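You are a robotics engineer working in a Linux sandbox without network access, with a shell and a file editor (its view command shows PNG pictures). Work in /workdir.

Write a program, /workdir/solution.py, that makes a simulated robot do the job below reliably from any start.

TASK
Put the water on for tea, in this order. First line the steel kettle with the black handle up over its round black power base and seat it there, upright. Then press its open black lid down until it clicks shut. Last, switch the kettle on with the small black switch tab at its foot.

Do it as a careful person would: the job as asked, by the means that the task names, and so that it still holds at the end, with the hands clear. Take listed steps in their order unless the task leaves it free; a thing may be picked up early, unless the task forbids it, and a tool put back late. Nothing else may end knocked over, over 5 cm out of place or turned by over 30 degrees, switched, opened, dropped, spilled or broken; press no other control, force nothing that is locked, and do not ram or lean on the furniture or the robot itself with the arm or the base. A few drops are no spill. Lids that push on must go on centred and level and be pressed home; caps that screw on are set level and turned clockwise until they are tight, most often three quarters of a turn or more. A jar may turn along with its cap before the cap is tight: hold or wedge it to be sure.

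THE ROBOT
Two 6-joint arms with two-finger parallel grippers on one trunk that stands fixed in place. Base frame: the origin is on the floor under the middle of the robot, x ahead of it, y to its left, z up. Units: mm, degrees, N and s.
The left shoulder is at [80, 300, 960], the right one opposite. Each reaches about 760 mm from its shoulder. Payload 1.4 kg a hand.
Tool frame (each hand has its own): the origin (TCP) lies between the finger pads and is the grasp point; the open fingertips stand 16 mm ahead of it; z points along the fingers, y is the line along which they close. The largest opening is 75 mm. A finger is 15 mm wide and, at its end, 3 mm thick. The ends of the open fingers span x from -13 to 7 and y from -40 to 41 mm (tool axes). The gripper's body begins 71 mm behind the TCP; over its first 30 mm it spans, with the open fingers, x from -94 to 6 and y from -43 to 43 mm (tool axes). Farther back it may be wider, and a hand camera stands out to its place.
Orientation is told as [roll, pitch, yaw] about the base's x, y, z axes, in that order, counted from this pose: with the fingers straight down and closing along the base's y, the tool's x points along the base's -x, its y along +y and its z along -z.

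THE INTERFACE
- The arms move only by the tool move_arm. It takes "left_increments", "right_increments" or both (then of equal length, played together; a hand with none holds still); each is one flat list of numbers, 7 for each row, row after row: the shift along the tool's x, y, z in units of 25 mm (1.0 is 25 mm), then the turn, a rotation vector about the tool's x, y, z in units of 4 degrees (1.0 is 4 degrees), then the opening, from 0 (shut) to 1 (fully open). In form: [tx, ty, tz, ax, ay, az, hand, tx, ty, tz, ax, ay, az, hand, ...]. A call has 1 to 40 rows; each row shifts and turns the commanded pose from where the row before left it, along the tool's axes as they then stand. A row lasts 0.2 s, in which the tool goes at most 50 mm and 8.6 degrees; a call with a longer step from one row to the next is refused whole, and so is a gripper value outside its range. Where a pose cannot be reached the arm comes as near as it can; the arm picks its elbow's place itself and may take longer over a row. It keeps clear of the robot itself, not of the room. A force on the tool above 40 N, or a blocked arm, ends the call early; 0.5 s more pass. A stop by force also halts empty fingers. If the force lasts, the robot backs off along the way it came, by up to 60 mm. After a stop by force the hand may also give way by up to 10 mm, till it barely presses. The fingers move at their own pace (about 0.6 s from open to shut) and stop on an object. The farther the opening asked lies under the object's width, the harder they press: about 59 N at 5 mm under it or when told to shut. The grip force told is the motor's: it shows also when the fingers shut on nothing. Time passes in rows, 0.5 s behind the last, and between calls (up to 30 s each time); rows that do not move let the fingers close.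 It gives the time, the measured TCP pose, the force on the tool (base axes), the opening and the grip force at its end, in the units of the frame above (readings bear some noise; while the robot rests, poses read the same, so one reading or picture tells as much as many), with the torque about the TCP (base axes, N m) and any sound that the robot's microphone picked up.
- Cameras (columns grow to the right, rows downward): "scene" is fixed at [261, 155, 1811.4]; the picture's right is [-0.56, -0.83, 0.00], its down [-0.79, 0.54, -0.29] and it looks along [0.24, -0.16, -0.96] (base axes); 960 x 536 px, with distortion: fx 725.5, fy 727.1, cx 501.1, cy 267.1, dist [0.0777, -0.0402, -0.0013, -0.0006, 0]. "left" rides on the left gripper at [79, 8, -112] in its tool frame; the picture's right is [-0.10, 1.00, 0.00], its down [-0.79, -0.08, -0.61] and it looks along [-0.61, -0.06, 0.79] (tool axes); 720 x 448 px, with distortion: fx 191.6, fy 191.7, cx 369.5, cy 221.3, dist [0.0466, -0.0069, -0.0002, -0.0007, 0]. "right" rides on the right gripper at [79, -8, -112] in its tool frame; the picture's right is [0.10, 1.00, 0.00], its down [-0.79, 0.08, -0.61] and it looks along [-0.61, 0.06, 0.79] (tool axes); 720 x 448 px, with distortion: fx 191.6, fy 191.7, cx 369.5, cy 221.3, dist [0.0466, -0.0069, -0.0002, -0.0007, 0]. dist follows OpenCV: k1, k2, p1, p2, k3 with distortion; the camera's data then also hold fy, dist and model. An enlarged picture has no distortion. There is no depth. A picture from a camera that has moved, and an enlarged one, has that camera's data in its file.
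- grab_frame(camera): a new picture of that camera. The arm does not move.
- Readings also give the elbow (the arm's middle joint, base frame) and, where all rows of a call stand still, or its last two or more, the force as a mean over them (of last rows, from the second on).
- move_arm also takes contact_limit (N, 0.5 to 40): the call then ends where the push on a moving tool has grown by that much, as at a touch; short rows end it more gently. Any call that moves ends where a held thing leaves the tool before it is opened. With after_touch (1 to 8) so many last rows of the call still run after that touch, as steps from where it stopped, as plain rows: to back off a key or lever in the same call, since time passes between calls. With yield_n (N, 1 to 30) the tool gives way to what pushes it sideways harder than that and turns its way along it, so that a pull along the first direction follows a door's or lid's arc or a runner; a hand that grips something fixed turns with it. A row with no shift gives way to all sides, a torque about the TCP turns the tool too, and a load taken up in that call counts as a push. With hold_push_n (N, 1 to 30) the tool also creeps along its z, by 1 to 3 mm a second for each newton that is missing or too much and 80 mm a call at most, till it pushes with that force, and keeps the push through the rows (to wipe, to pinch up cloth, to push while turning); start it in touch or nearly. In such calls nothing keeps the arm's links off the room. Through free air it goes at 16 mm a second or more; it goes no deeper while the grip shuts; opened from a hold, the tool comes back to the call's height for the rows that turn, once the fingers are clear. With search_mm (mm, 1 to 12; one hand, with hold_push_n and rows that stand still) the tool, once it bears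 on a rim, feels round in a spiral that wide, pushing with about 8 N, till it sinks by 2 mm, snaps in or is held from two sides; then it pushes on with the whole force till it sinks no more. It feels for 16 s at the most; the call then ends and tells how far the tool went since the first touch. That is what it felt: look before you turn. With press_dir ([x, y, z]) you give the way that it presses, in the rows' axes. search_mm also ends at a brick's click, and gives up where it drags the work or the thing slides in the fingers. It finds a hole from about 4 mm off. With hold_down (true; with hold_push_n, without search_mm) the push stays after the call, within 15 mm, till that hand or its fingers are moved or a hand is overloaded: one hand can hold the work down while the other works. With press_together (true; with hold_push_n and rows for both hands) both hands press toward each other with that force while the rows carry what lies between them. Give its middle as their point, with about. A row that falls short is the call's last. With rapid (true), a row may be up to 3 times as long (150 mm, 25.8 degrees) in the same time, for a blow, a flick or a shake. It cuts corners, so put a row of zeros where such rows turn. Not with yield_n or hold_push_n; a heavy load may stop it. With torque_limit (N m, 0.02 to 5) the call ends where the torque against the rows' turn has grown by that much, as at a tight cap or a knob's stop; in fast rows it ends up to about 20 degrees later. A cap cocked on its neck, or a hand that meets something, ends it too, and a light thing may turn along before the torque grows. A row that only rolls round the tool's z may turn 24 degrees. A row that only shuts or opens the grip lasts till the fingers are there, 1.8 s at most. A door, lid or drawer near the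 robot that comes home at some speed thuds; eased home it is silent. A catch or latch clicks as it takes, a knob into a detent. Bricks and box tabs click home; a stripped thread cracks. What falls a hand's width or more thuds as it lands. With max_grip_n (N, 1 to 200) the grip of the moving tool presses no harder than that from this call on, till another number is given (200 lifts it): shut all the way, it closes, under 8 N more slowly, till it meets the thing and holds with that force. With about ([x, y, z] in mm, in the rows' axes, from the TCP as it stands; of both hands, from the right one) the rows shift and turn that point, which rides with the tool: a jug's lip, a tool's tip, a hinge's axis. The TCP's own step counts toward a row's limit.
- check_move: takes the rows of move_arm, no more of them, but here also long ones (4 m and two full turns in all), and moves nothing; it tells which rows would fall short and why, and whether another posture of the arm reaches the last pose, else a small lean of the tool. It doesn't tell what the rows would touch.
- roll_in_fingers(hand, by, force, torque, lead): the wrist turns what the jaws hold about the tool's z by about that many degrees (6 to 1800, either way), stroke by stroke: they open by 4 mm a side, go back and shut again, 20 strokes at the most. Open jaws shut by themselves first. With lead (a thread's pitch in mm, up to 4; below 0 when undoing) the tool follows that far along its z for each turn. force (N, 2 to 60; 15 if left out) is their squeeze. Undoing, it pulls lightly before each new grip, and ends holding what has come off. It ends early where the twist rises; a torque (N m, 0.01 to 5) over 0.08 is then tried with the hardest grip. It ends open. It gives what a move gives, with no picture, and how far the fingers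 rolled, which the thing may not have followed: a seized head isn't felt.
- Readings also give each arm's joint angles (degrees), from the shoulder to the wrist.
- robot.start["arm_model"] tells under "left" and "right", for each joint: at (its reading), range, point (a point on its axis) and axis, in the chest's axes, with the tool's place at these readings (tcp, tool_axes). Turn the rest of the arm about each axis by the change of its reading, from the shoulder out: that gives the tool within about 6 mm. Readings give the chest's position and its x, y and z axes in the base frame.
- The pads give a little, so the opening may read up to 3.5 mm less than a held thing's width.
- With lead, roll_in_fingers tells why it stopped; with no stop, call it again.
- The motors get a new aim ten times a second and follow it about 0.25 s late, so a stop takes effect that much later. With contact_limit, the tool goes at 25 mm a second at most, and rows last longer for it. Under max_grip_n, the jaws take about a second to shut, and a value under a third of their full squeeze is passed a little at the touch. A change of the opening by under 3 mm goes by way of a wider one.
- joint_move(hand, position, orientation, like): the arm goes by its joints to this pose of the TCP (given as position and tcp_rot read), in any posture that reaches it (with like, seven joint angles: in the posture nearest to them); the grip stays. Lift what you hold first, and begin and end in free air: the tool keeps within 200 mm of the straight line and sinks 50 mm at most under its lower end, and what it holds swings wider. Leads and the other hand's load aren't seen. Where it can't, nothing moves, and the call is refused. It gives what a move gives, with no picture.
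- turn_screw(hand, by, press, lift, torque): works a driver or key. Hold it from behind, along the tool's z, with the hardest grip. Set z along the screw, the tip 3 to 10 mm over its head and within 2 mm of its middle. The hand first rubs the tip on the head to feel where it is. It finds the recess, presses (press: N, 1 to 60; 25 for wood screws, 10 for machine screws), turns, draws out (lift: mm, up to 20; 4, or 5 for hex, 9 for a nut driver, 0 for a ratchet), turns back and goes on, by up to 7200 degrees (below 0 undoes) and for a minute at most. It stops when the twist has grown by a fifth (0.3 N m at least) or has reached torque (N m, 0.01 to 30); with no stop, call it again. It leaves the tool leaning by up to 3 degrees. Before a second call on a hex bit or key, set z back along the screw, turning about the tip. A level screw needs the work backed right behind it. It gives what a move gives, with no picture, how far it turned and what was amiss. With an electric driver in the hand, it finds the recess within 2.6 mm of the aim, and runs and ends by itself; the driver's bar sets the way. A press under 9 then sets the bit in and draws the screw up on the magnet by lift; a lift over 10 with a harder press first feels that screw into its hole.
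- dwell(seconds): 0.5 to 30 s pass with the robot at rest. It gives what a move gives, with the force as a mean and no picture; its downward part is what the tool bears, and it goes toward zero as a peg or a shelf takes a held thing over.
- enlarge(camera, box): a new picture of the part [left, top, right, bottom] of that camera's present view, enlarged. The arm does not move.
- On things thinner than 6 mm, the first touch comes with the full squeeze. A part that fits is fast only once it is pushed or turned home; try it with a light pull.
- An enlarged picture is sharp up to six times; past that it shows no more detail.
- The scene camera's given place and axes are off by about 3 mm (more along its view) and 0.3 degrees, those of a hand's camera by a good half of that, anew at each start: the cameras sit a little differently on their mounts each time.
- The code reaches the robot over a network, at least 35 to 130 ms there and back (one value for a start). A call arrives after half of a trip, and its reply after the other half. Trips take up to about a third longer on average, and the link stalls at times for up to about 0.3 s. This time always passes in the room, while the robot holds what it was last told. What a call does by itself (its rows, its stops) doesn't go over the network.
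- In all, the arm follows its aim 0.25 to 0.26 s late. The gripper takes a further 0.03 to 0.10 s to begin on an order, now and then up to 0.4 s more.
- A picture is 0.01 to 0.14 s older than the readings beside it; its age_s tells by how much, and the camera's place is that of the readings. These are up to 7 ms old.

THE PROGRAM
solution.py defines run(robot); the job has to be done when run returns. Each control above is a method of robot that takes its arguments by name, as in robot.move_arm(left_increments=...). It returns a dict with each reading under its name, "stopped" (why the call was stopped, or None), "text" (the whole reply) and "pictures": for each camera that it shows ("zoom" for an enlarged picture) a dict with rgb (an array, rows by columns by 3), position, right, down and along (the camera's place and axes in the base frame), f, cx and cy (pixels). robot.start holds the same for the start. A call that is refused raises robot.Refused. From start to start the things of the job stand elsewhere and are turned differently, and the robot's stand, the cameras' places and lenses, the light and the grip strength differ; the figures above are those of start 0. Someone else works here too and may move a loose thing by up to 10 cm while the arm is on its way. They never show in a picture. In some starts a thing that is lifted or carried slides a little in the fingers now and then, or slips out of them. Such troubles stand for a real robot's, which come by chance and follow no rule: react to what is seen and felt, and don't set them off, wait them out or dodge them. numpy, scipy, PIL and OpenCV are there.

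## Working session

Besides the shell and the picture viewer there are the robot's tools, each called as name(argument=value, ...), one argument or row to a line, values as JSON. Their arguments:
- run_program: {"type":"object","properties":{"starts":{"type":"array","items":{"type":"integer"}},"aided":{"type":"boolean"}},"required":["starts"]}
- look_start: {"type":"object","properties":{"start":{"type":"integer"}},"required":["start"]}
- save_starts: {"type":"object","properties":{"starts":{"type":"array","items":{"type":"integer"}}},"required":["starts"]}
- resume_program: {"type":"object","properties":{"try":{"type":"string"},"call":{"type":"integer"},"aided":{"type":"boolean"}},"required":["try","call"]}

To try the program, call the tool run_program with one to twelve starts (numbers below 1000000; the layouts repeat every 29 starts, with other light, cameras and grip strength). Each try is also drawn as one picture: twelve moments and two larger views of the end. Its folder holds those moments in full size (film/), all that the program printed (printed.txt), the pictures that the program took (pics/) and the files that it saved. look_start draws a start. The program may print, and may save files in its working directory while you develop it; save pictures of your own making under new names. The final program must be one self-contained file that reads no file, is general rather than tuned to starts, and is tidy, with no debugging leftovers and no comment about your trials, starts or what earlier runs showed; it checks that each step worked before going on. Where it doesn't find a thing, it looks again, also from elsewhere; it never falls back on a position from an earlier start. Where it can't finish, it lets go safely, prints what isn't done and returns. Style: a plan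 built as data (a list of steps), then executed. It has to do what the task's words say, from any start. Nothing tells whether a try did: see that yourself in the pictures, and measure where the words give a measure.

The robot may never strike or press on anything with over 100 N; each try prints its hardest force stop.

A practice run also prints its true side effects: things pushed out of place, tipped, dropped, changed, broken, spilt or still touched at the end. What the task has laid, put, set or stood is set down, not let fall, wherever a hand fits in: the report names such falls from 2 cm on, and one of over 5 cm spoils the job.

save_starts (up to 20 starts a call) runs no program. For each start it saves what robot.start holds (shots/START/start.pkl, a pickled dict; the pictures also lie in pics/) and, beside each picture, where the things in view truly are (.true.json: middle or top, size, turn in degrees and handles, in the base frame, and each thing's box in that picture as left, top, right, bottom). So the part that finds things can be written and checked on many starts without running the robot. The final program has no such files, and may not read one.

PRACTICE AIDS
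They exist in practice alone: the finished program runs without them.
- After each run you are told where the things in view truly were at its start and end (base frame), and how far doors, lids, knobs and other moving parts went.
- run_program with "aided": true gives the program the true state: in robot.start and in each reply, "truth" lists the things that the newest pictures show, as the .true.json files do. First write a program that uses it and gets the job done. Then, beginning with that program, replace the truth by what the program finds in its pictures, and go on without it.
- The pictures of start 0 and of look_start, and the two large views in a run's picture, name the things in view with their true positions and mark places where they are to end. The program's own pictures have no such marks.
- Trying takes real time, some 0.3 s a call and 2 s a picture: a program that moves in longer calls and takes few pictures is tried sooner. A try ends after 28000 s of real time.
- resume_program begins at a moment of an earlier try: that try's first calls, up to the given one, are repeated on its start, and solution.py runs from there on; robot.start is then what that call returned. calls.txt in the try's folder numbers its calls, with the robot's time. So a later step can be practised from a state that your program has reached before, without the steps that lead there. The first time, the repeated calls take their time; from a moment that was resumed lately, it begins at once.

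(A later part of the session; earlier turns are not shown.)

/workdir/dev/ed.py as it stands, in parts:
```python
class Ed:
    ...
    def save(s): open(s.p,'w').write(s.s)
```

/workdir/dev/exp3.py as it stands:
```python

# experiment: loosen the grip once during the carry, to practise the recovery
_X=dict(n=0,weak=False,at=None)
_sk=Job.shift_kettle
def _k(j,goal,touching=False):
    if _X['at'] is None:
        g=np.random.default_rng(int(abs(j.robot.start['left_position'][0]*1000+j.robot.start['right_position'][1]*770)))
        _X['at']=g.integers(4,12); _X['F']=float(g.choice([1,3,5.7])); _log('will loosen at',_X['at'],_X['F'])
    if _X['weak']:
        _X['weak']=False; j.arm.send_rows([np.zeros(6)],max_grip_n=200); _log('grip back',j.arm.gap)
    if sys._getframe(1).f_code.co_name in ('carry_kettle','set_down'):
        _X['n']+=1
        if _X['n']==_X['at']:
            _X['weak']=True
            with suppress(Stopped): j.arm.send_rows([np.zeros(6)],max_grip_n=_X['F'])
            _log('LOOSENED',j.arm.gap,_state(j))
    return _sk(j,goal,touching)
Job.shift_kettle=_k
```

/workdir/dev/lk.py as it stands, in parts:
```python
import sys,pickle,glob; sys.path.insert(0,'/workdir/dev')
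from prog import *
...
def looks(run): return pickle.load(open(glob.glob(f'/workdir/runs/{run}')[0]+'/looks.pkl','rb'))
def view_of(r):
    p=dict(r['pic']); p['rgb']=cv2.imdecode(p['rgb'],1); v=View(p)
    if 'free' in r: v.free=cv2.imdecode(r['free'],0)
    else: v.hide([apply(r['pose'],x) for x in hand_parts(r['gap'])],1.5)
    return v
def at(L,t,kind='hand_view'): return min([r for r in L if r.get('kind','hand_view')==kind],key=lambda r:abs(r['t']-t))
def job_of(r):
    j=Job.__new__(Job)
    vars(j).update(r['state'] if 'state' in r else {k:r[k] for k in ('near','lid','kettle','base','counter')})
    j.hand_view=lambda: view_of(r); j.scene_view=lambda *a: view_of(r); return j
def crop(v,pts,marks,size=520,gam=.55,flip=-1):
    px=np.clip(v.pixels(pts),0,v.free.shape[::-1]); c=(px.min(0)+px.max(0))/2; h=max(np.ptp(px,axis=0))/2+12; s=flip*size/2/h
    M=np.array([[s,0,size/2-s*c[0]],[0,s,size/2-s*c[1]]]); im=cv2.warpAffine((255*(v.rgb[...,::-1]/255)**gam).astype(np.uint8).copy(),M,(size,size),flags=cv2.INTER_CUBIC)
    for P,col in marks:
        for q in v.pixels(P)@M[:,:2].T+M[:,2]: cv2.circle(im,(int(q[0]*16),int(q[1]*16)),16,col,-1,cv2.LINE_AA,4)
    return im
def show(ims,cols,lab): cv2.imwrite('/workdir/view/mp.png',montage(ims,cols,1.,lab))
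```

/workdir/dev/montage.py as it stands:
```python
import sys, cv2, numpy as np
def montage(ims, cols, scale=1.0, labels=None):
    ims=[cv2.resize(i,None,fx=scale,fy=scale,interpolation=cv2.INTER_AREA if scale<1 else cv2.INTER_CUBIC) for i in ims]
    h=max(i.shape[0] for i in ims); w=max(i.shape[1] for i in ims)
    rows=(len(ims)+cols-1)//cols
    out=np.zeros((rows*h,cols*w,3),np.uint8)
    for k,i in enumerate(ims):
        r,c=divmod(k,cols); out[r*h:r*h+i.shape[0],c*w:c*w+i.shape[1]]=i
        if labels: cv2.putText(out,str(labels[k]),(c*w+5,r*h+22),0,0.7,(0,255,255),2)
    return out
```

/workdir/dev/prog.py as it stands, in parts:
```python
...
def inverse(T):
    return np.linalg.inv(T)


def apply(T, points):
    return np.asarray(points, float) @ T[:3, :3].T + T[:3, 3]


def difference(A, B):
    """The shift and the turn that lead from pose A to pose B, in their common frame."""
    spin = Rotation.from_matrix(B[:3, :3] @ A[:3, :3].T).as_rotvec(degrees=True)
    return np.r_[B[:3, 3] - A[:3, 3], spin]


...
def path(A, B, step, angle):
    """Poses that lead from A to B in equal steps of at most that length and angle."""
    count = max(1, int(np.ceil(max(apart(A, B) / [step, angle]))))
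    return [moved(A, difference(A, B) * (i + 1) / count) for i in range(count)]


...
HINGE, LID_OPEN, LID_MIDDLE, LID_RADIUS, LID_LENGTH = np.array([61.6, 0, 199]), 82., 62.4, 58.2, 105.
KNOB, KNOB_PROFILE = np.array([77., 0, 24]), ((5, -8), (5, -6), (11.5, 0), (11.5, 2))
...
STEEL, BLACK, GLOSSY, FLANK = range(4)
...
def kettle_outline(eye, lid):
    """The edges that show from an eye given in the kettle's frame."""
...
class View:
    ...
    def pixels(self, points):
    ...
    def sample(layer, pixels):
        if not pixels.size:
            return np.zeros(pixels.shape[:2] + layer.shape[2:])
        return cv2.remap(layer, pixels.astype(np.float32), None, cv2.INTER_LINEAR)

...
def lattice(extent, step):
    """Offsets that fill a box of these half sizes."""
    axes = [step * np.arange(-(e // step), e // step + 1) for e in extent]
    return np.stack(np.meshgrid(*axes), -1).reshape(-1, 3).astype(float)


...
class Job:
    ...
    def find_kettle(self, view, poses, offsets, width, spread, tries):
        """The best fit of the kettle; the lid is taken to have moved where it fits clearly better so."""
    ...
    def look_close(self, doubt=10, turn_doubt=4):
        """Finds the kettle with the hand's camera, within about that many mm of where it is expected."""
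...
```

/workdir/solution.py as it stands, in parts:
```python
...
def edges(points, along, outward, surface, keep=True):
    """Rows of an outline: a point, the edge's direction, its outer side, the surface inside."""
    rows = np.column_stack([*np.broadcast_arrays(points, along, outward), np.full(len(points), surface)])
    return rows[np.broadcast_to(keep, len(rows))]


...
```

```bash
cd /workdir; cat > dev/t58.py <<'E'
import sys; sys.path.insert(0,'/workdir/dev')
from lk import *
L=looks('064_start26'); ims=[];lab=[]
H=[(i,r) for i,r in enumerate(L) if r['kind']=='hand_view' and r['t']<226]
for i,r in H[2:6]:
    j=job_of(r); v=view_of(r); n0=j.near
    try: j.look_close(35) if len(ims)%2==0 else j.look_close(turn_doubt=.3)
    except Trouble as t: print(t)
    f=j.find_kettle(v,[j.near],lattice([0,0,0],5),4,np.repeat([20,.3],3),1)
    rows=kettle_outline(apply(inverse(f.pose),v.eye),0.); P=apply(f.pose,rows[:,:3]); fr=v.sample(v.free,v.pixels(P)[None])[0]>0
    ims.append(crop(v,P,[(P[fr],(0,255,0)),(P[~fr],(0,0,255))],560)); lab.append(f"{r['t']} {f.count}/{f.share:.2f}"); print(r['t'],difference(n0,f.pose))
show(ims,2,lab)
E
python3 dev/t58.py
```

```text
163.6 [ 9.5 -3.2 14.6  0.5 -3.2  3.1]
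the hand does not see the kettle where it was
166.6 [-4.9 -6.4  3.5 -0.  -0.  -0.1]
182.1 [ 9.7  1.7 13.   2.  -3.1  2.5]
the hand does not see the kettle where it was
185.9 [-4.1 -6.1  4.1  0.  -0.  -0. ]
```

View /workdir/view/mp.png

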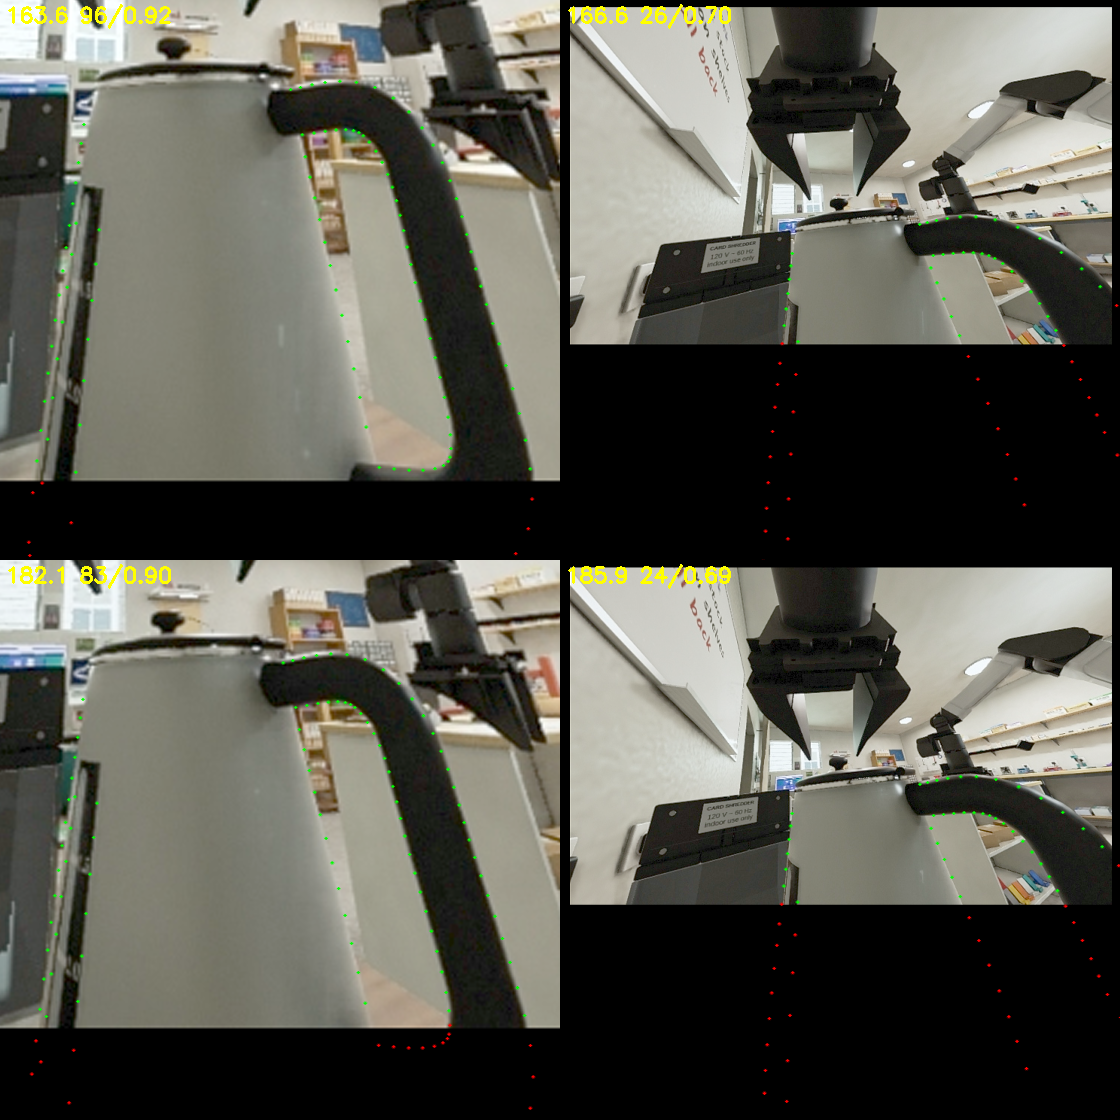

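```bash
cd /workdir; python3 - <<'E'
import sys; sys.path.insert(0,'dev'); from ed import Ed
e=Ed()
e.rep("Z, out, BLACK, -.1 < sight[2] < .3)","Z, out, BLACK,\n                 (sight[2] < .3) & (sight[2] > (-KNOB[2] - heights) / LID_RADIUS))")
e.save()
E
python3 dev/t58.py
```

```text
163.6 [ 9.8 -0.1 13.9  2.9 -3.4  3. ]
166.6 [-4.4 -6.7  4.   0.  -0.3 -0.2]
182.1 [10.2  2.8 13.   3.  -3.4  2.6]
185.9 [-4.4 -5.3  4.4  0.  -0.2 -0.1]
```

View /workdir/view/mp.png

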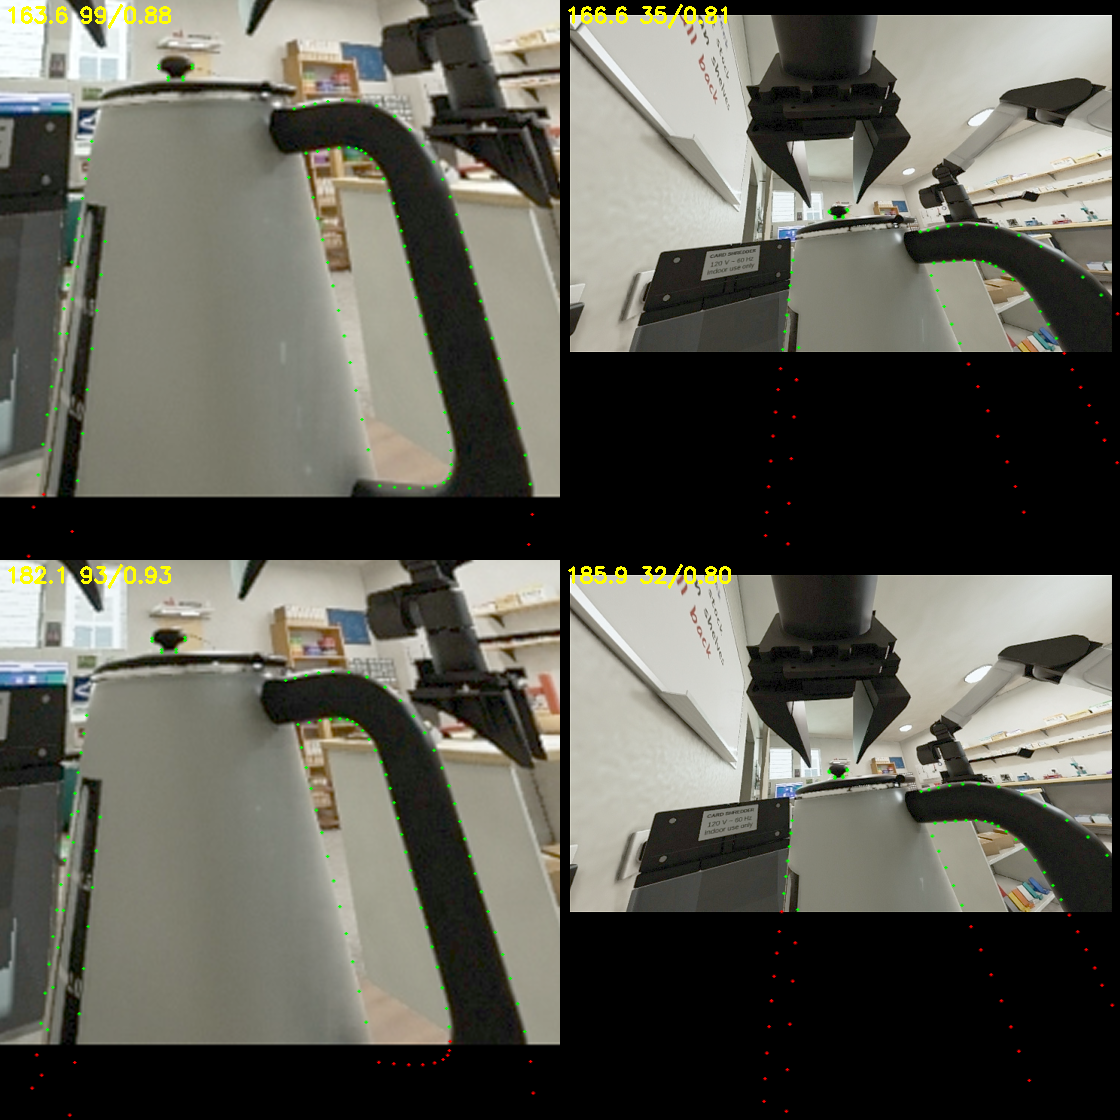

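```bash
cd /workdir; python3 - <<'E'
import sys; sys.path.insert(0,'dev'); from ed import Ed
e=Ed()
e.rep("""    return edges(KNOB + out * radii[:, None] + np.outer(heights, Z), Z, out, BLACK,
                 (sight[2] < .3) & (sight[2] > (-KNOB[2] - heights) / LID_RADIUS))""",
"""    shown = (sight[2] > -(KNOB[2] + heights) / LID_RADIUS) & (sight[2] < .3)
    return edges(KNOB + out * radii[:, None] + np.outer(heights, Z), Z, out, BLACK, shown)""")
e.save()
E
for f in runs/05[3-9]*/log.txt runs/06*/log.txt; do if grep -q lift_lid $f; then echo -n "$(basename $(dirname $f)) $(grep -o 'LID_LIFTS = ([^)]*)' $(dirname $f)/solution.py): "; grep lift_lid $f | sed -E 's/.*TROUBLE.*/T/; s/.* lid (-?[0-9]+) .*/\1/' | tr '\n' ' '; echo; fi; done
```

```text
053_start70 LID_LIFTS = (81, 88, 75, 84): 82 
054_start100 LID_LIFTS = (81, 88, 75, 84): -0 82 
054_start102 LID_LIFTS = (81, 88, 75, 84): 82 
054_start103 LID_LIFTS = (81, 88, 75, 84): 82 
054_start104 LID_LIFTS = (81, 88, 75, 84): 82 
054_start96 LID_LIFTS = (81, 88, 75, 84): 82 
054_start97 LID_LIFTS = (81, 88, 75, 84): 82 
057_start117 LID_LIFTS = (81, 88, 75, 84): T -0 T T 
062_start26 LID_LIFTS = (81, 88, 75, 84): T T T T 
064_start26 LID_LIFTS = (81, 88, 75, 84): -0 T T 82 
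```

```bash
cd /workdir; grep lift_lid runs/057_start117/log.txt | cut -c1-250; python3 - <<'E'
import sys; sys.path.insert(0,'dev'); from ed import Ed
e=Ed()
e.rep("LID_LIFTS = (81, 88, 75, 84)  # the lid stays up only if let go near its stop, and the hand is no gauge of that",
"LID_LIFTS = (82, 87, 77, 84, 90, 80)  # it stays up only if let go near its stop, and the hand is no gauge of that")
e.save()
E
cat dev/prog.py dev/debug.py dev/exp3.py > solution.py
```

```text
[120s] lift_lid TROUBLE stopped in row 4 (left hand): the held thing left the tool; the commanded pose is now the measured one K98/0.90 K47/0.82 | true h 23 tilt 0.6 off [-27.  -34.5] lid -0 | est h 14 tilt 4.0/0.5 off [-27.7 -31.7] | hand [ -1.1  -6
[162s] lift_lid  K100/0.93 K35/0.69 K35/0.69 K31/0.74 | true h 22 tilt 4.5 off [-23.5 -35.5] lid -0 | est h 19 tilt 0.6/0.0 off [-25.3 -36. ] | hand [159.3 -16.3 223.4]
[183s] lift_lid TROUBLE stopped in row 1 (left hand): the arm was blocked; the commanded pose is now the measured one K84/0.85 K29/0.76 K29/0.76 K29/0.76 | true h 22 tilt 4.5 off [-23.5 -35.5] lid -0 | est h 18 tilt 3.8/0.0 off [-24.8 -36.9] | hand [
[201s] lift_lid TROUBLE the hand does not see the kettle where it was K81/0.93 K24/0.63 K24/0.63 K29/0.67 | true h 22 tilt 4.8 off [-24.9 -35.3] lid -0 | est h 17 tilt 3.9/0.0 off [-24.8 -36.5] | hand [ 16.5 -33.8 241.8]
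```

run_program(
  starts=[26,24,22,21,20,23,25,27,28,7,18,5],
  aided=true,
)

```text
start 26: the program ran to its end; ended at 266 s after 213 calls; force stops 0; side effects: none; picture: runs/065_start26/film.png
truly, at the start (base frame, mm): kettle middle [596.0, -109.0, 858.0], turned 133.0 degrees; kettle base top [735.0, 88.0, 777.0], turned -67.0 degrees; kettle lid middle [581.0, -93.0, 1016.0], turned to 81.8 degrees (shut 0.0, open 82.0); kettle switch middle [651.0, -26.0, 782.0], turned to 0.0 degrees (shut 0.0, open 14.0); gym card middle [709.0, -242.0, 761.0], turned -130.0 degrees; library card middle [762.0, -295.0, 761.0], turned -135.0 degrees; kettle base middle [735.0, 88.0, 771.0], turned 23.0 degrees
truly, at the end (base frame, mm): kettle middle [707.0, 71.0, 874.0], turned -152.0 degrees; kettle lid middle [732.0, 84.0, 975.0], turned to -0.0 degrees (shut 0.0, open 82.0); kettle switch middle [641.0, 144.0, 788.0], turned to 14.0 degrees (shut 0.0, open 14.0); kettle base middle [735.0, 88.0, 771.0], turned 23.0 degrees; gym card middle [709.0, -242.0, 761.0], turned -130.0 degrees; card shredder middle [870.0, -120.0, 860.0], turned -45.0 degrees
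truly, parts that move: kettle lid turns from 0 (shut) to 82 (open) degrees: 81.8 at the start, -0 to 81.9 on the way, -0 at the end; kettle switch turns from 0 (shut) to 14 (open) degrees: 0 at the start, 0 to 14 on the way, 14 at the end; card shredder power button slides from 0 (shut) to 2 (open) mm: -0 at the start, -0 to -0 on the way, -0 at the end
While trying to seat the kettle on its base: the hand does not see the kettle where it was.
The kettle is on its base, shut and switched on.

start 24: the program ran to its end; ended at 294 s after 259 calls; force stops 0; side effects: none; picture: runs/065_start24/film.png
truly, at the start (base frame, mm): kettle middle [595.0, 11.0, 858.0], turned -164.0 degrees; kettle base top [769.0, 191.0, 777.0], turned 42.0 degrees; kettle lid middle [574.0, 5.0, 1016.0], turned to 81.8 degrees (shut 0.0, open 82.0); kettle switch middle [545.0, 97.0, 782.0], turned to 0.0 degrees (shut 0.0, open 14.0); gym card middle [683.0, -146.0, 761.0], turned -130.0 degrees; library card middle [736.0, -199.0, 761.0], turned -135.0 degrees; kettle base middle [769.0, 191.0, 771.0], turned 132.0 degrees
truly, at the end (base frame, mm): kettle middle [746.0, 169.0, 874.0], turned -143.0 degrees; kettle lid middle [768.0, 185.0, 975.0], turned to -0.0 degrees (shut 0.0, open 82.0); kettle switch middle [669.0, 231.0, 789.0], turned to 14.0 degrees (shut 0.0, open 14.0); kettle base middle [771.0, 189.0, 771.0], turned 134.0 degrees
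truly, parts that move: kettle lid turns from 0 (shut) to 82 (open) degrees: 81.8 at the start, -0 to 82 on the way, -0 at the end; kettle switch turns from 0 (shut) to 14 (open) degrees: 0 at the start, 0 to 14 on the way, 14 at the end; card shredder power button slides from 0 (shut) to 2 (open) mm: -0 at the start, -0 to -0 on the way, -0 at the end
While trying to seat the kettle on its base: the hand does not see the kettle where it was.
While trying to seat the kettle on its base: the lid has fallen shut.
The kettle is on its base, shut and switched on.

start 22: the program ran to its end; ended at 195 s after 195 calls; force stops 0; side effects: none; picture: runs/065_start22/film.png
truly, at the start (base frame, mm): kettle middle [576.0, -65.0, 858.0], turned -132.0 degrees; kettle base top [735.0, 151.0, 777.0], turned 135.0 degrees; kettle lid middle [562.0, -81.0, 1016.0], turned to 81.8 degrees (shut 0.0, open 82.0); kettle switch middle [489.0, -18.0, 782.0], turned to 0.0 degrees (shut 0.0, open 14.0); gym card middle [669.0, -202.0, 761.0], turned -130.0 degrees; library card middle [722.0, -255.0, 761.0], turned -135.0 degrees; kettle base middle [735.0, 151.0, 771.0], turned -136.0 degrees; old drive middle [799.0, -318.0, 765.0], turned -50.0 degrees; card shredder power button middle [822.0, -182.0, 930.0], slid to -0.0 (shut 0.0, open 2.0)
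truly, at the end (base frame, mm): kettle middle [707.0, 132.0, 874.0], turned -146.0 degrees; kettle lid middle [731.0, 147.0, 975.0], turned to -0.0 degrees (shut 0.0, open 82.0); kettle switch middle [635.0, 199.0, 789.0], turned to 14.0 degrees (shut 0.0, open 14.0); kettle base middle [735.0, 151.0, 771.0], turned -135.0 degrees; gym card middle [669.0, -202.0, 761.0], turned -130.0 degrees; card shredder middle [834.0, -85.0, 860.0], turned -45.0 degrees; library card middle [722.0, -255.0, 761.0], turned -135.0 degrees
truly, parts that move: kettle lid turns from 0 (shut) to 82 (open) degrees: 81.8 at the start, -0 to 81.9 on the way, -0 at the end; kettle switch turns from 0 (shut) to 14 (open) degrees: 0 at the start, 0 to 14 on the way, 14 at the end; card shredder power button slides from 0 (shut) to 2 (open) mm: -0 at the start, -0 to -0 on the way, -0 at the end; drive dock erase button slides from 0 (shut) to 2 (open) mm: -0 at the start, -0 to -0 on the way, -0 at the end
While trying to seat the kettle on its base: the kettle has slid in the fingers.
The kettle is on its base, shut and switched on.

start 21: the program ran to its end; ended at 220 s after 219 calls; force stops 0; side effects: none; picture: runs/065_start21/film.png
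truly, at the start (base frame, mm): kettle middle [517.0, 44.0, 858.0], turned -134.0 degrees; kettle base top [754.0, 129.0, 777.0], turned 43.0 degrees; kettle lid middle [502.0, 28.0, 1016.0], turned to 81.8 degrees (shut 0.0, open 82.0); kettle switch middle [431.0, 95.0, 782.0], turned to 0.0 degrees (shut 0.0, open 14.0); gym card middle [652.0, -115.0, 761.0], turned -130.0 degrees; library card middle [705.0, -168.0, 761.0], turned -135.0 degrees; kettle base middle [754.0, 129.0, 771.0], turned 133.0 degrees
truly, at the end (base frame, mm): kettle middle [729.0, 112.0, 874.0], turned -148.0 degrees; kettle lid middle [752.0, 127.0, 975.0], turned to -0.0 degrees (shut 0.0, open 82.0); kettle switch middle [658.0, 180.0, 789.0], turned to 14.0 degrees (shut 0.0, open 14.0); kettle base middle [754.0, 129.0, 771.0], turned 133.0 degrees; card shredder middle [870.0, -49.0, 860.0], turned -45.0 degrees
truly, parts that move: kettle lid turns from 0 (shut) to 82 (open) degrees: 81.8 at the start, -0 to 81.9 on the way, -0 at the end; kettle switch turns from 0 (shut) to 14 (open) degrees: 0 at the start, 0 to 14 on the way, 14 at the end; card shredder power button slides from 0 (shut) to 2 (open) mm: -0 at the start, -0 to -0 on the way, -0 at the end; drive dock erase button slides from 0 (shut) to 2 (open) mm: -0 at the start, -0 to -0 on the way, -0 at the end
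While trying to seat the kettle on its base: the kettle has slid in the fingers.
The kettle is on its base, shut and switched on.

start 20: the program ran to its end; ended at 403 s after 107 calls; force stops 0; side effects: kettle lid is still touched; picture: runs/065_start20/film.png
truly, at the start (base frame, mm): kettle middle [516.0, -42.0, 858.0], turned 157.0 degrees; kettle base top [660.0, 190.0, 777.0], turned -45.0 degrees; kettle lid middle [496.0, -34.0, 1016.0], turned to 81.8 degrees (shut 0.0, open 82.0); kettle switch middle [532.0, 56.0, 782.0], turned to 0.0 degrees (shut 0.0, open 14.0); kettle base middle [660.0, 190.0, 771.0], turned 45.0 degrees; gym card middle [676.0, -209.0, 761.0], turned -130.0 degrees; library card middle [729.0, -262.0, 761.0], turned -135.0 degrees; old drive middle [799.0, -318.0, 765.0], turned -50.0 degrees; card shredder power button middle [822.0, -182.0, 930.0], slid to -0.0 (shut 0.0, open 2.0)
truly, at the end (base frame, mm): kettle middle [508.0, 110.0, 865.0], turned -139.0 degrees; kettle base top [662.0, 190.0, 777.0], turned -45.0 degrees; kettle lid middle [463.0, 78.0, 1015.0], turned to 82.0 degrees (shut 0.0, open 82.0); kettle switch middle [442.0, 175.0, 781.0], turned to -0.0 degrees (shut 0.0, open 14.0); kettle base middle [662.0, 190.0, 771.0], turned 45.0 degrees; gym card middle [676.0, -209.0, 761.0], turned -130.0 degrees; library card middle [729.0, -262.0, 761.0], turned -135.0 degrees
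truly, parts that move: kettle lid turns from 0 (shut) to 82 (open) degrees: 81.8 at the start, 81.8 to 82 on the way, 82 at the end; kettle switch turns from 0 (shut) to 14 (open) degrees: 0 at the start, 0 to 0 on the way, -0 at the end; card shredder power button slides from 0 (shut) to 2 (open) mm: -0 at the start, -0 to -0 on the way, -0 at the end
While trying to seat the kettle on its base: stopped (left hand): the held thing left the tool; the commanded pose is now the measured one.
While trying to seat the kettle on its base: the kettle is out of reach.
While trying to seat the kettle on its base: the kettle is out of reach.
While trying to seat the kettle on its base: the kettle is out of reach.
While trying to seat the kettle on its base: the kettle is out of reach.
While trying to seat the kettle on its base: the kettle is out of reach.
While trying to seat the kettle on its base: the kettle is out of reach.
While trying to seat the kettle on its base: the kettle is out of reach.
While trying to seat the kettle on its base: the kettle is out of reach.
While trying to seat the kettle on its base: the kettle is out of reach.
Not done: seat the kettle on its base; press the lid shut; switch the kettle on; take the hand clear.

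start 23: the program ran to its end; ended at 195 s after 207 calls; force stops 0; side effects: none; picture: runs/065_start23/film.png
truly, at the start (base frame, mm): kettle middle [506.0, -25.0, 858.0], turned -153.0 degrees; kettle base top [705.0, 146.0, 777.0], turned -143.0 degrees; kettle lid middle [487.0, -36.0, 1016.0], turned to 81.8 degrees (shut 0.0, open 82.0); kettle switch middle [442.0, 50.0, 782.0], turned to 0.0 degrees (shut 0.0, open 14.0); gym card middle [607.0, -141.0, 761.0], turned -130.0 degrees; library card middle [660.0, -194.0, 761.0], turned -135.0 degrees; kettle base middle [705.0, 146.0, 771.0], turned -53.0 degrees; old drive middle [799.0, -318.0, 765.0], turned -50.0 degrees; card shredder power button middle [822.0, -182.0, 930.0], slid to -0.0 (shut 0.0, open 2.0)
truly, at the end (base frame, mm): kettle middle [683.0, 129.0, 874.0], turned -147.0 degrees; kettle lid middle [707.0, 144.0, 975.0], turned to -0.0 degrees (shut 0.0, open 82.0); kettle switch middle [612.0, 197.0, 789.0], turned to 14.0 degrees (shut 0.0, open 14.0); kettle base middle [709.0, 149.0, 771.0], turned -49.0 degrees; library card middle [660.0, -194.0, 761.0], turned -135.0 degrees; gym card middle [607.0, -141.0, 761.0], turned -130.0 degrees; card shredder middle [834.0, -85.0, 860.0], turned -45.0 degrees
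truly, parts that move: kettle lid turns from 0 (shut) to 82 (open) degrees: 81.8 at the start, -0 to 82 on the way, -0 at the end; kettle switch turns from 0 (shut) to 14 (open) degrees: 0 at the start, 0 to 14 on the way, 14 at the end; card shredder power button slides from 0 (shut) to 2 (open) mm: -0 at the start, -0 to -0 on the way, -0 at the end
While trying to seat the kettle on its base: the kettle has slid in the fingers.
The kettle is on its base, shut and switched on.

start 25: the program ran to its end; ended at 171 s after 204 calls; force stops 0; side effects: none; picture: runs/065_start25/film.png
truly, at the start (base frame, mm): kettle middle [490.0, -82.0, 858.0], turned -135.0 degrees; kettle base top [631.0, 143.0, 777.0], turned -109.0 degrees; kettle lid middle [475.0, -98.0, 1016.0], turned to 81.8 degrees (shut 0.0, open 82.0); kettle switch middle [405.0, -31.0, 782.0], turned to 0.0 degrees (shut 0.0, open 14.0); gym card middle [608.0, -212.0, 761.0], turned -130.0 degrees; library card middle [661.0, -265.0, 761.0], turned -135.0 degrees; kettle base middle [631.0, 143.0, 771.0], turned -20.0 degrees; old drive middle [728.0, -318.0, 765.0], turned -50.0 degrees; card shredder power button middle [752.0, -182.0, 930.0], slid to -0.0 (shut 0.0, open 2.0); card shredder middle [764.0, -85.0, 860.0], turned -45.0 degrees; backup drive middle [799.0, -389.0, 765.0], turned -45.0 degrees; drive dock erase button middle [822.0, -260.0, 785.0], slid to -0.0 (shut 0.0, open 2.0)
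truly, at the end (base frame, mm): kettle middle [604.0, 129.0, 874.0], turned -148.0 degrees; kettle lid middle [629.0, 143.0, 975.0], turned to -0.0 degrees (shut 0.0, open 82.0); kettle switch middle [535.0, 198.0, 789.0], turned to 14.0 degrees (shut 0.0, open 14.0); kettle base middle [631.0, 143.0, 771.0], turned -19.0 degrees; gym card middle [608.0, -212.0, 761.0], turned -130.0 degrees; library card middle [661.0, -265.0, 761.0], turned -135.0 degrees; old drive middle [728.0, -318.0, 765.0], turned -50.0 degrees; card shredder middle [764.0, -85.0, 860.0], turned -45.0 degrees
truly, parts that move: kettle lid turns from 0 (shut) to 82 (open) degrees: 81.8 at the start, -0 to 81.9 on the way, -0 at the end; kettle switch turns from 0 (shut) to 14 (open) degrees: 0 at the start, 0 to 14 on the way, 14 at the end; card shredder power button slides from 0 (shut) to 2 (open) mm: -0 at the start, -0 to -0 on the way, -0 at the end; drive dock erase button slides from 0 (shut) to 2 (open) mm: -0 at the start, -0 to -0 on the way, -0 at the end
While trying to seat the kettle on its base: stopped (left hand): the held thing left the tool; the commanded pose is now the measured one.
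The kettle is on its base, shut and switched on.

start 27: the program ran to its end; ended at 176 s after 187 calls; force stops 0; side effects: none; picture: runs/065_start27/film.png
truly, at the start (base frame, mm): kettle middle [525.0, -98.0, 858.0], turned -142.0 degrees; kettle base top [657.0, 151.0, 777.0], turned -160.0 degrees; kettle lid middle [508.0, -112.0, 1016.0], turned to 81.8 degrees (shut 0.0, open 82.0); kettle switch middle [446.0, -37.0, 782.0], turned to 0.0 degrees (shut 0.0, open 14.0); gym card middle [643.0, -170.0, 761.0], turned -130.0 degrees; kettle base middle [657.0, 151.0, 771.0], turned -70.0 degrees; library card middle [696.0, -223.0, 761.0], turned -135.0 degrees; old drive middle [764.0, -354.0, 765.0], turned -50.0 degrees; card shredder power button middle [787.0, -217.0, 930.0], slid to -0.0 (shut 0.0, open 2.0); card shredder middle [799.0, -120.0, 860.0], turned -45.0 degrees
truly, at the end (base frame, mm): kettle middle [632.0, 136.0, 874.0], turned -147.0 degrees; kettle lid middle [656.0, 151.0, 975.0], turned to -0.0 degrees (shut 0.0, open 82.0); kettle switch middle [561.0, 204.0, 789.0], turned to 14.0 degrees (shut 0.0, open 14.0); kettle base middle [659.0, 155.0, 771.0], turned -66.0 degrees; gym card middle [643.0, -170.0, 761.0], turned -130.0 degrees; library card middle [696.0, -223.0, 761.0], turned -135.0 degrees; old drive middle [764.0, -354.0, 765.0], turned -50.0 degrees
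truly, parts that move: kettle lid turns from 0 (shut) to 82 (open) degrees: 81.8 at the start, -0 to 82 on the way, -0 at the end; kettle switch turns from 0 (shut) to 14 (open) degrees: 0 at the start, 0 to 14 on the way, 14 at the end; card shredder power button slides from 0 (shut) to 2 (open) mm: -0 at the start, -0 to -0 on the way, -0 at the end; drive dock erase button slides from 0 (shut) to 2 (open) mm: -0 at the start, -0 to -0 on the way, -0 at the end
While trying to seat the kettle on its base: the kettle has slid in the fingers.
The kettle is on its base, shut and switched on.

start 28: the program ran to its end; ended at 265 s after 255 calls; force stops 0; side effects: none; picture: runs/065_start28/film.png
truly, at the start (base frame, mm): kettle middle [471.0, 5.0, 858.0], turned 167.0 degrees; kettle base top [665.0, 195.0, 777.0], turned -151.0 degrees; kettle lid middle [449.0, 9.0, 1016.0], turned to 81.8 degrees (shut 0.0, open 82.0); kettle switch middle [469.0, 105.0, 782.0], turned to 0.0 degrees (shut 0.0, open 14.0); gym card middle [587.0, -120.0, 761.0], turned -130.0 degrees; library card middle [640.0, -173.0, 761.0], turned -135.0 degrees; kettle base middle [665.0, 195.0, 771.0], turned -61.0 degrees; old drive middle [764.0, -283.0, 765.0], turned -50.0 degrees; card shredder power button middle [787.0, -146.0, 930.0], slid to -0.0 (shut 0.0, open 2.0)
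truly, at the end (base frame, mm): kettle middle [639.0, 176.0, 874.0], turned -144.0 degrees; kettle base top [665.0, 195.0, 777.0], turned -151.0 degrees; kettle lid middle [662.0, 192.0, 975.0], turned to -0.0 degrees (shut 0.0, open 82.0); kettle switch middle [565.0, 240.0, 789.0], turned to 14.0 degrees (shut 0.0, open 14.0); kettle base middle [665.0, 195.0, 771.0], turned -61.0 degrees; library card middle [640.0, -173.0, 761.0], turned -135.0 degrees; gym card middle [587.0, -120.0, 761.0], turned -130.0 degrees
truly, parts that move: kettle lid turns from 0 (shut) to 82 (open) degrees: 81.8 at the start, -0 to 82 on the way, -0 at the end; kettle switch turns from 0 (shut) to 14 (open) degrees: 0 at the start, 0 to 14 on the way, 14 at the end; card shredder power button slides from 0 (shut) to 2 (open) mm: -0 at the start, -0 to -0 on the way, -0 at the end
While trying to seat the kettle on its base: the kettle has slid in the fingers.
The kettle is on its base, shut and switched on.

start 7: the program ran to its end; ended at 197 s after 207 calls; force stops 0; side effects: none; picture: runs/065_start7/film.png
truly, at the start (base frame, mm): kettle middle [512.0, -93.0, 858.0], turned 141.0 degrees; kettle base top [704.0, 52.0, 777.0], turned 111.0 degrees; kettle lid middle [495.0, -79.0, 1016.0], turned to 81.8 degrees (shut 0.0, open 82.0); kettle switch middle [554.0, -2.0, 782.0], turned to 0.0 degrees (shut 0.0, open 14.0); gym card middle [622.0, -226.0, 761.0], turned -130.0 degrees; library card middle [675.0, -279.0, 761.0], turned -135.0 degrees; kettle base middle [704.0, 52.0, 771.0], turned -159.0 degrees; old drive middle [799.0, -389.0, 765.0], turned -50.0 degrees
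truly, at the end (base frame, mm): kettle middle [671.0, 36.0, 874.0], turned -156.0 degrees; kettle lid middle [697.0, 47.0, 975.0], turned to -0.0 degrees (shut 0.0, open 82.0); kettle switch middle [611.0, 113.0, 789.0], turned to 14.0 degrees (shut 0.0, open 14.0); kettle base middle [703.0, 50.0, 771.0], turned -160.0 degrees; gym card middle [622.0, -226.0, 761.0], turned -130.0 degrees; library card middle [675.0, -279.0, 761.0], turned -135.0 degrees; card shredder middle [834.0, -156.0, 860.0], turned -45.0 degrees
truly, parts that move: kettle lid turns from 0 (shut) to 82 (open) degrees: 81.8 at the start, -0 to 81.9 on the way, -0 at the end; kettle switch turns from 0 (shut) to 14 (open) degrees: 0 at the start, 0 to 14 on the way, 14 at the end; card shredder power button slides from 0 (shut) to 2 (open) mm: -0 at the start, -0 to -0 on the way, -0 at the end
While trying to seat the kettle on its base: the hand does not see the kettle where it was.
The kettle is on its base, shut and switched on.

start 18: the program ran to its end; ended at 256 s after 104 calls; force stops 0; side effects: none; picture: runs/065_start18/film.png
truly, at the start (base frame, mm): kettle middle [519.0, -54.0, 858.0], turned 130.0 degrees; kettle base top [701.0, 134.0, 777.0], turned 137.0 degrees; kettle lid middle [505.0, -38.0, 1016.0], turned to 81.8 degrees (shut 0.0, open 82.0); kettle switch middle [578.0, 26.0, 782.0], turned to 0.0 degrees (shut 0.0, open 14.0); gym card middle [664.0, -197.0, 761.0], turned -130.0 degrees; library card middle [717.0, -250.0, 761.0], turned -135.0 degrees; kettle base middle [701.0, 134.0, 771.0], turned -134.0 degrees; old drive middle [799.0, -318.0, 765.0], turned -50.0 degrees; card shredder power button middle [822.0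, -182.0, 930.0], slid to -0.0 (shut 0.0, open 2.0)
truly, at the end (base frame, mm): kettle middle [511.0, -48.0, 858.0], turned -89.0 degrees; kettle base top [701.0, 134.0, 777.0], turned 136.0 degrees; kettle lid middle [512.0, -20.0, 959.0], turned to -0.0 degrees (shut 0.0, open 82.0); kettle switch middle [415.0, -73.0, 782.0], turned to 0.0 degrees (shut 0.0, open 14.0); kettle base middle [701.0, 134.0, 771.0], turned -134.0 degrees; gym card middle [664.0, -197.0, 761.0], turned -130.0 degrees; card shredder middle [834.0, -85.0, 860.0], turned -45.0 degrees; library card middle [717.0, -250.0, 761.0], turned -135.0 degrees
truly, parts that move: kettle lid turns from 0 (shut) to 82 (open) degrees: 81.8 at the start, -0 to 81.9 on the way, -0 at the end; kettle switch turns from 0 (shut) to 14 (open) degrees: 0 at the start, 0 to 0 on the way, 0 at the end; card shredder power button slides from 0 (shut) to 2 (open) mm: -0 at the start, -0 to -0 on the way, -0 at the end
While trying to seat the kettle on its base: the hand does not see the kettle where it was.
While trying to seat the kettle on its base: the kettle is out of reach.
While trying to seat the kettle on its base: the kettle is out of reach.
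While trying to seat the kettle on its base: the kettle is out of reach.
While trying to seat the kettle on its base: the kettle is out of reach.
While trying to seat the kettle on its base: the kettle is out of reach.
While trying to seat the kettle on its base: the kettle is out of reach.
While trying to seat the kettle on its base: the kettle is out of reach.
While trying to seat the kettle on its base: the kettle is out of reach.
While trying to seat the kettle on its base: the kettle is out of reach.
Not done: seat the kettle on its base; press the lid shut; switch the kettle on; take the hand clear.

start 5: the program ran to its end; ended at 205 s after 232 calls; force stops 0; side effects: none; picture: runs/065_start5/film.png
truly, at the start (base frame, mm): kettle middle [587.0, 16.0, 858.0], turned -138.0 degrees; kettle base top [720.0, 215.0, 777.0], turned -139.0 degrees; kettle lid middle [571.0, 1.0, 1016.0], turned to 81.8 degrees (shut 0.0, open 82.0); kettle switch middle [504.0, 72.0, 782.0], turned to 0.0 degrees (shut 0.0, open 14.0); kettle base middle [720.0, 215.0, 771.0], turned -49.0 degrees; gym card middle [701.0, -112.0, 761.0], turned -130.0 degrees; library card middle [754.0, -165.0, 761.0], turned -135.0 degrees
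truly, at the end (base frame, mm): kettle middle [694.0, 194.0, 874.0], turned -141.0 degrees; kettle lid middle [716.0, 211.0, 975.0], turned to -0.0 degrees (shut 0.0, open 82.0); kettle switch middle [616.0, 254.0, 789.0], turned to 14.0 degrees (shut 0.0, open 14.0); kettle base middle [720.0, 214.0, 771.0], turned -48.0 degrees
truly, parts that move: kettle lid turns from 0 (shut) to 82 (open) degrees: 81.8 at the start, -0 to 82 on the way, -0 at the end; kettle switch turns from 0 (shut) to 14 (open) degrees: 0 at the start, 0 to 14 on the way, 14 at the end; card shredder power button slides from 0 (shut) to 2 (open) mm: -0 at the start, -0 to -0 on the way, -0 at the end
While trying to seat the kettle on its base: the kettle has slid in the fingers.
The kettle is on its base, shut and switched on.
```

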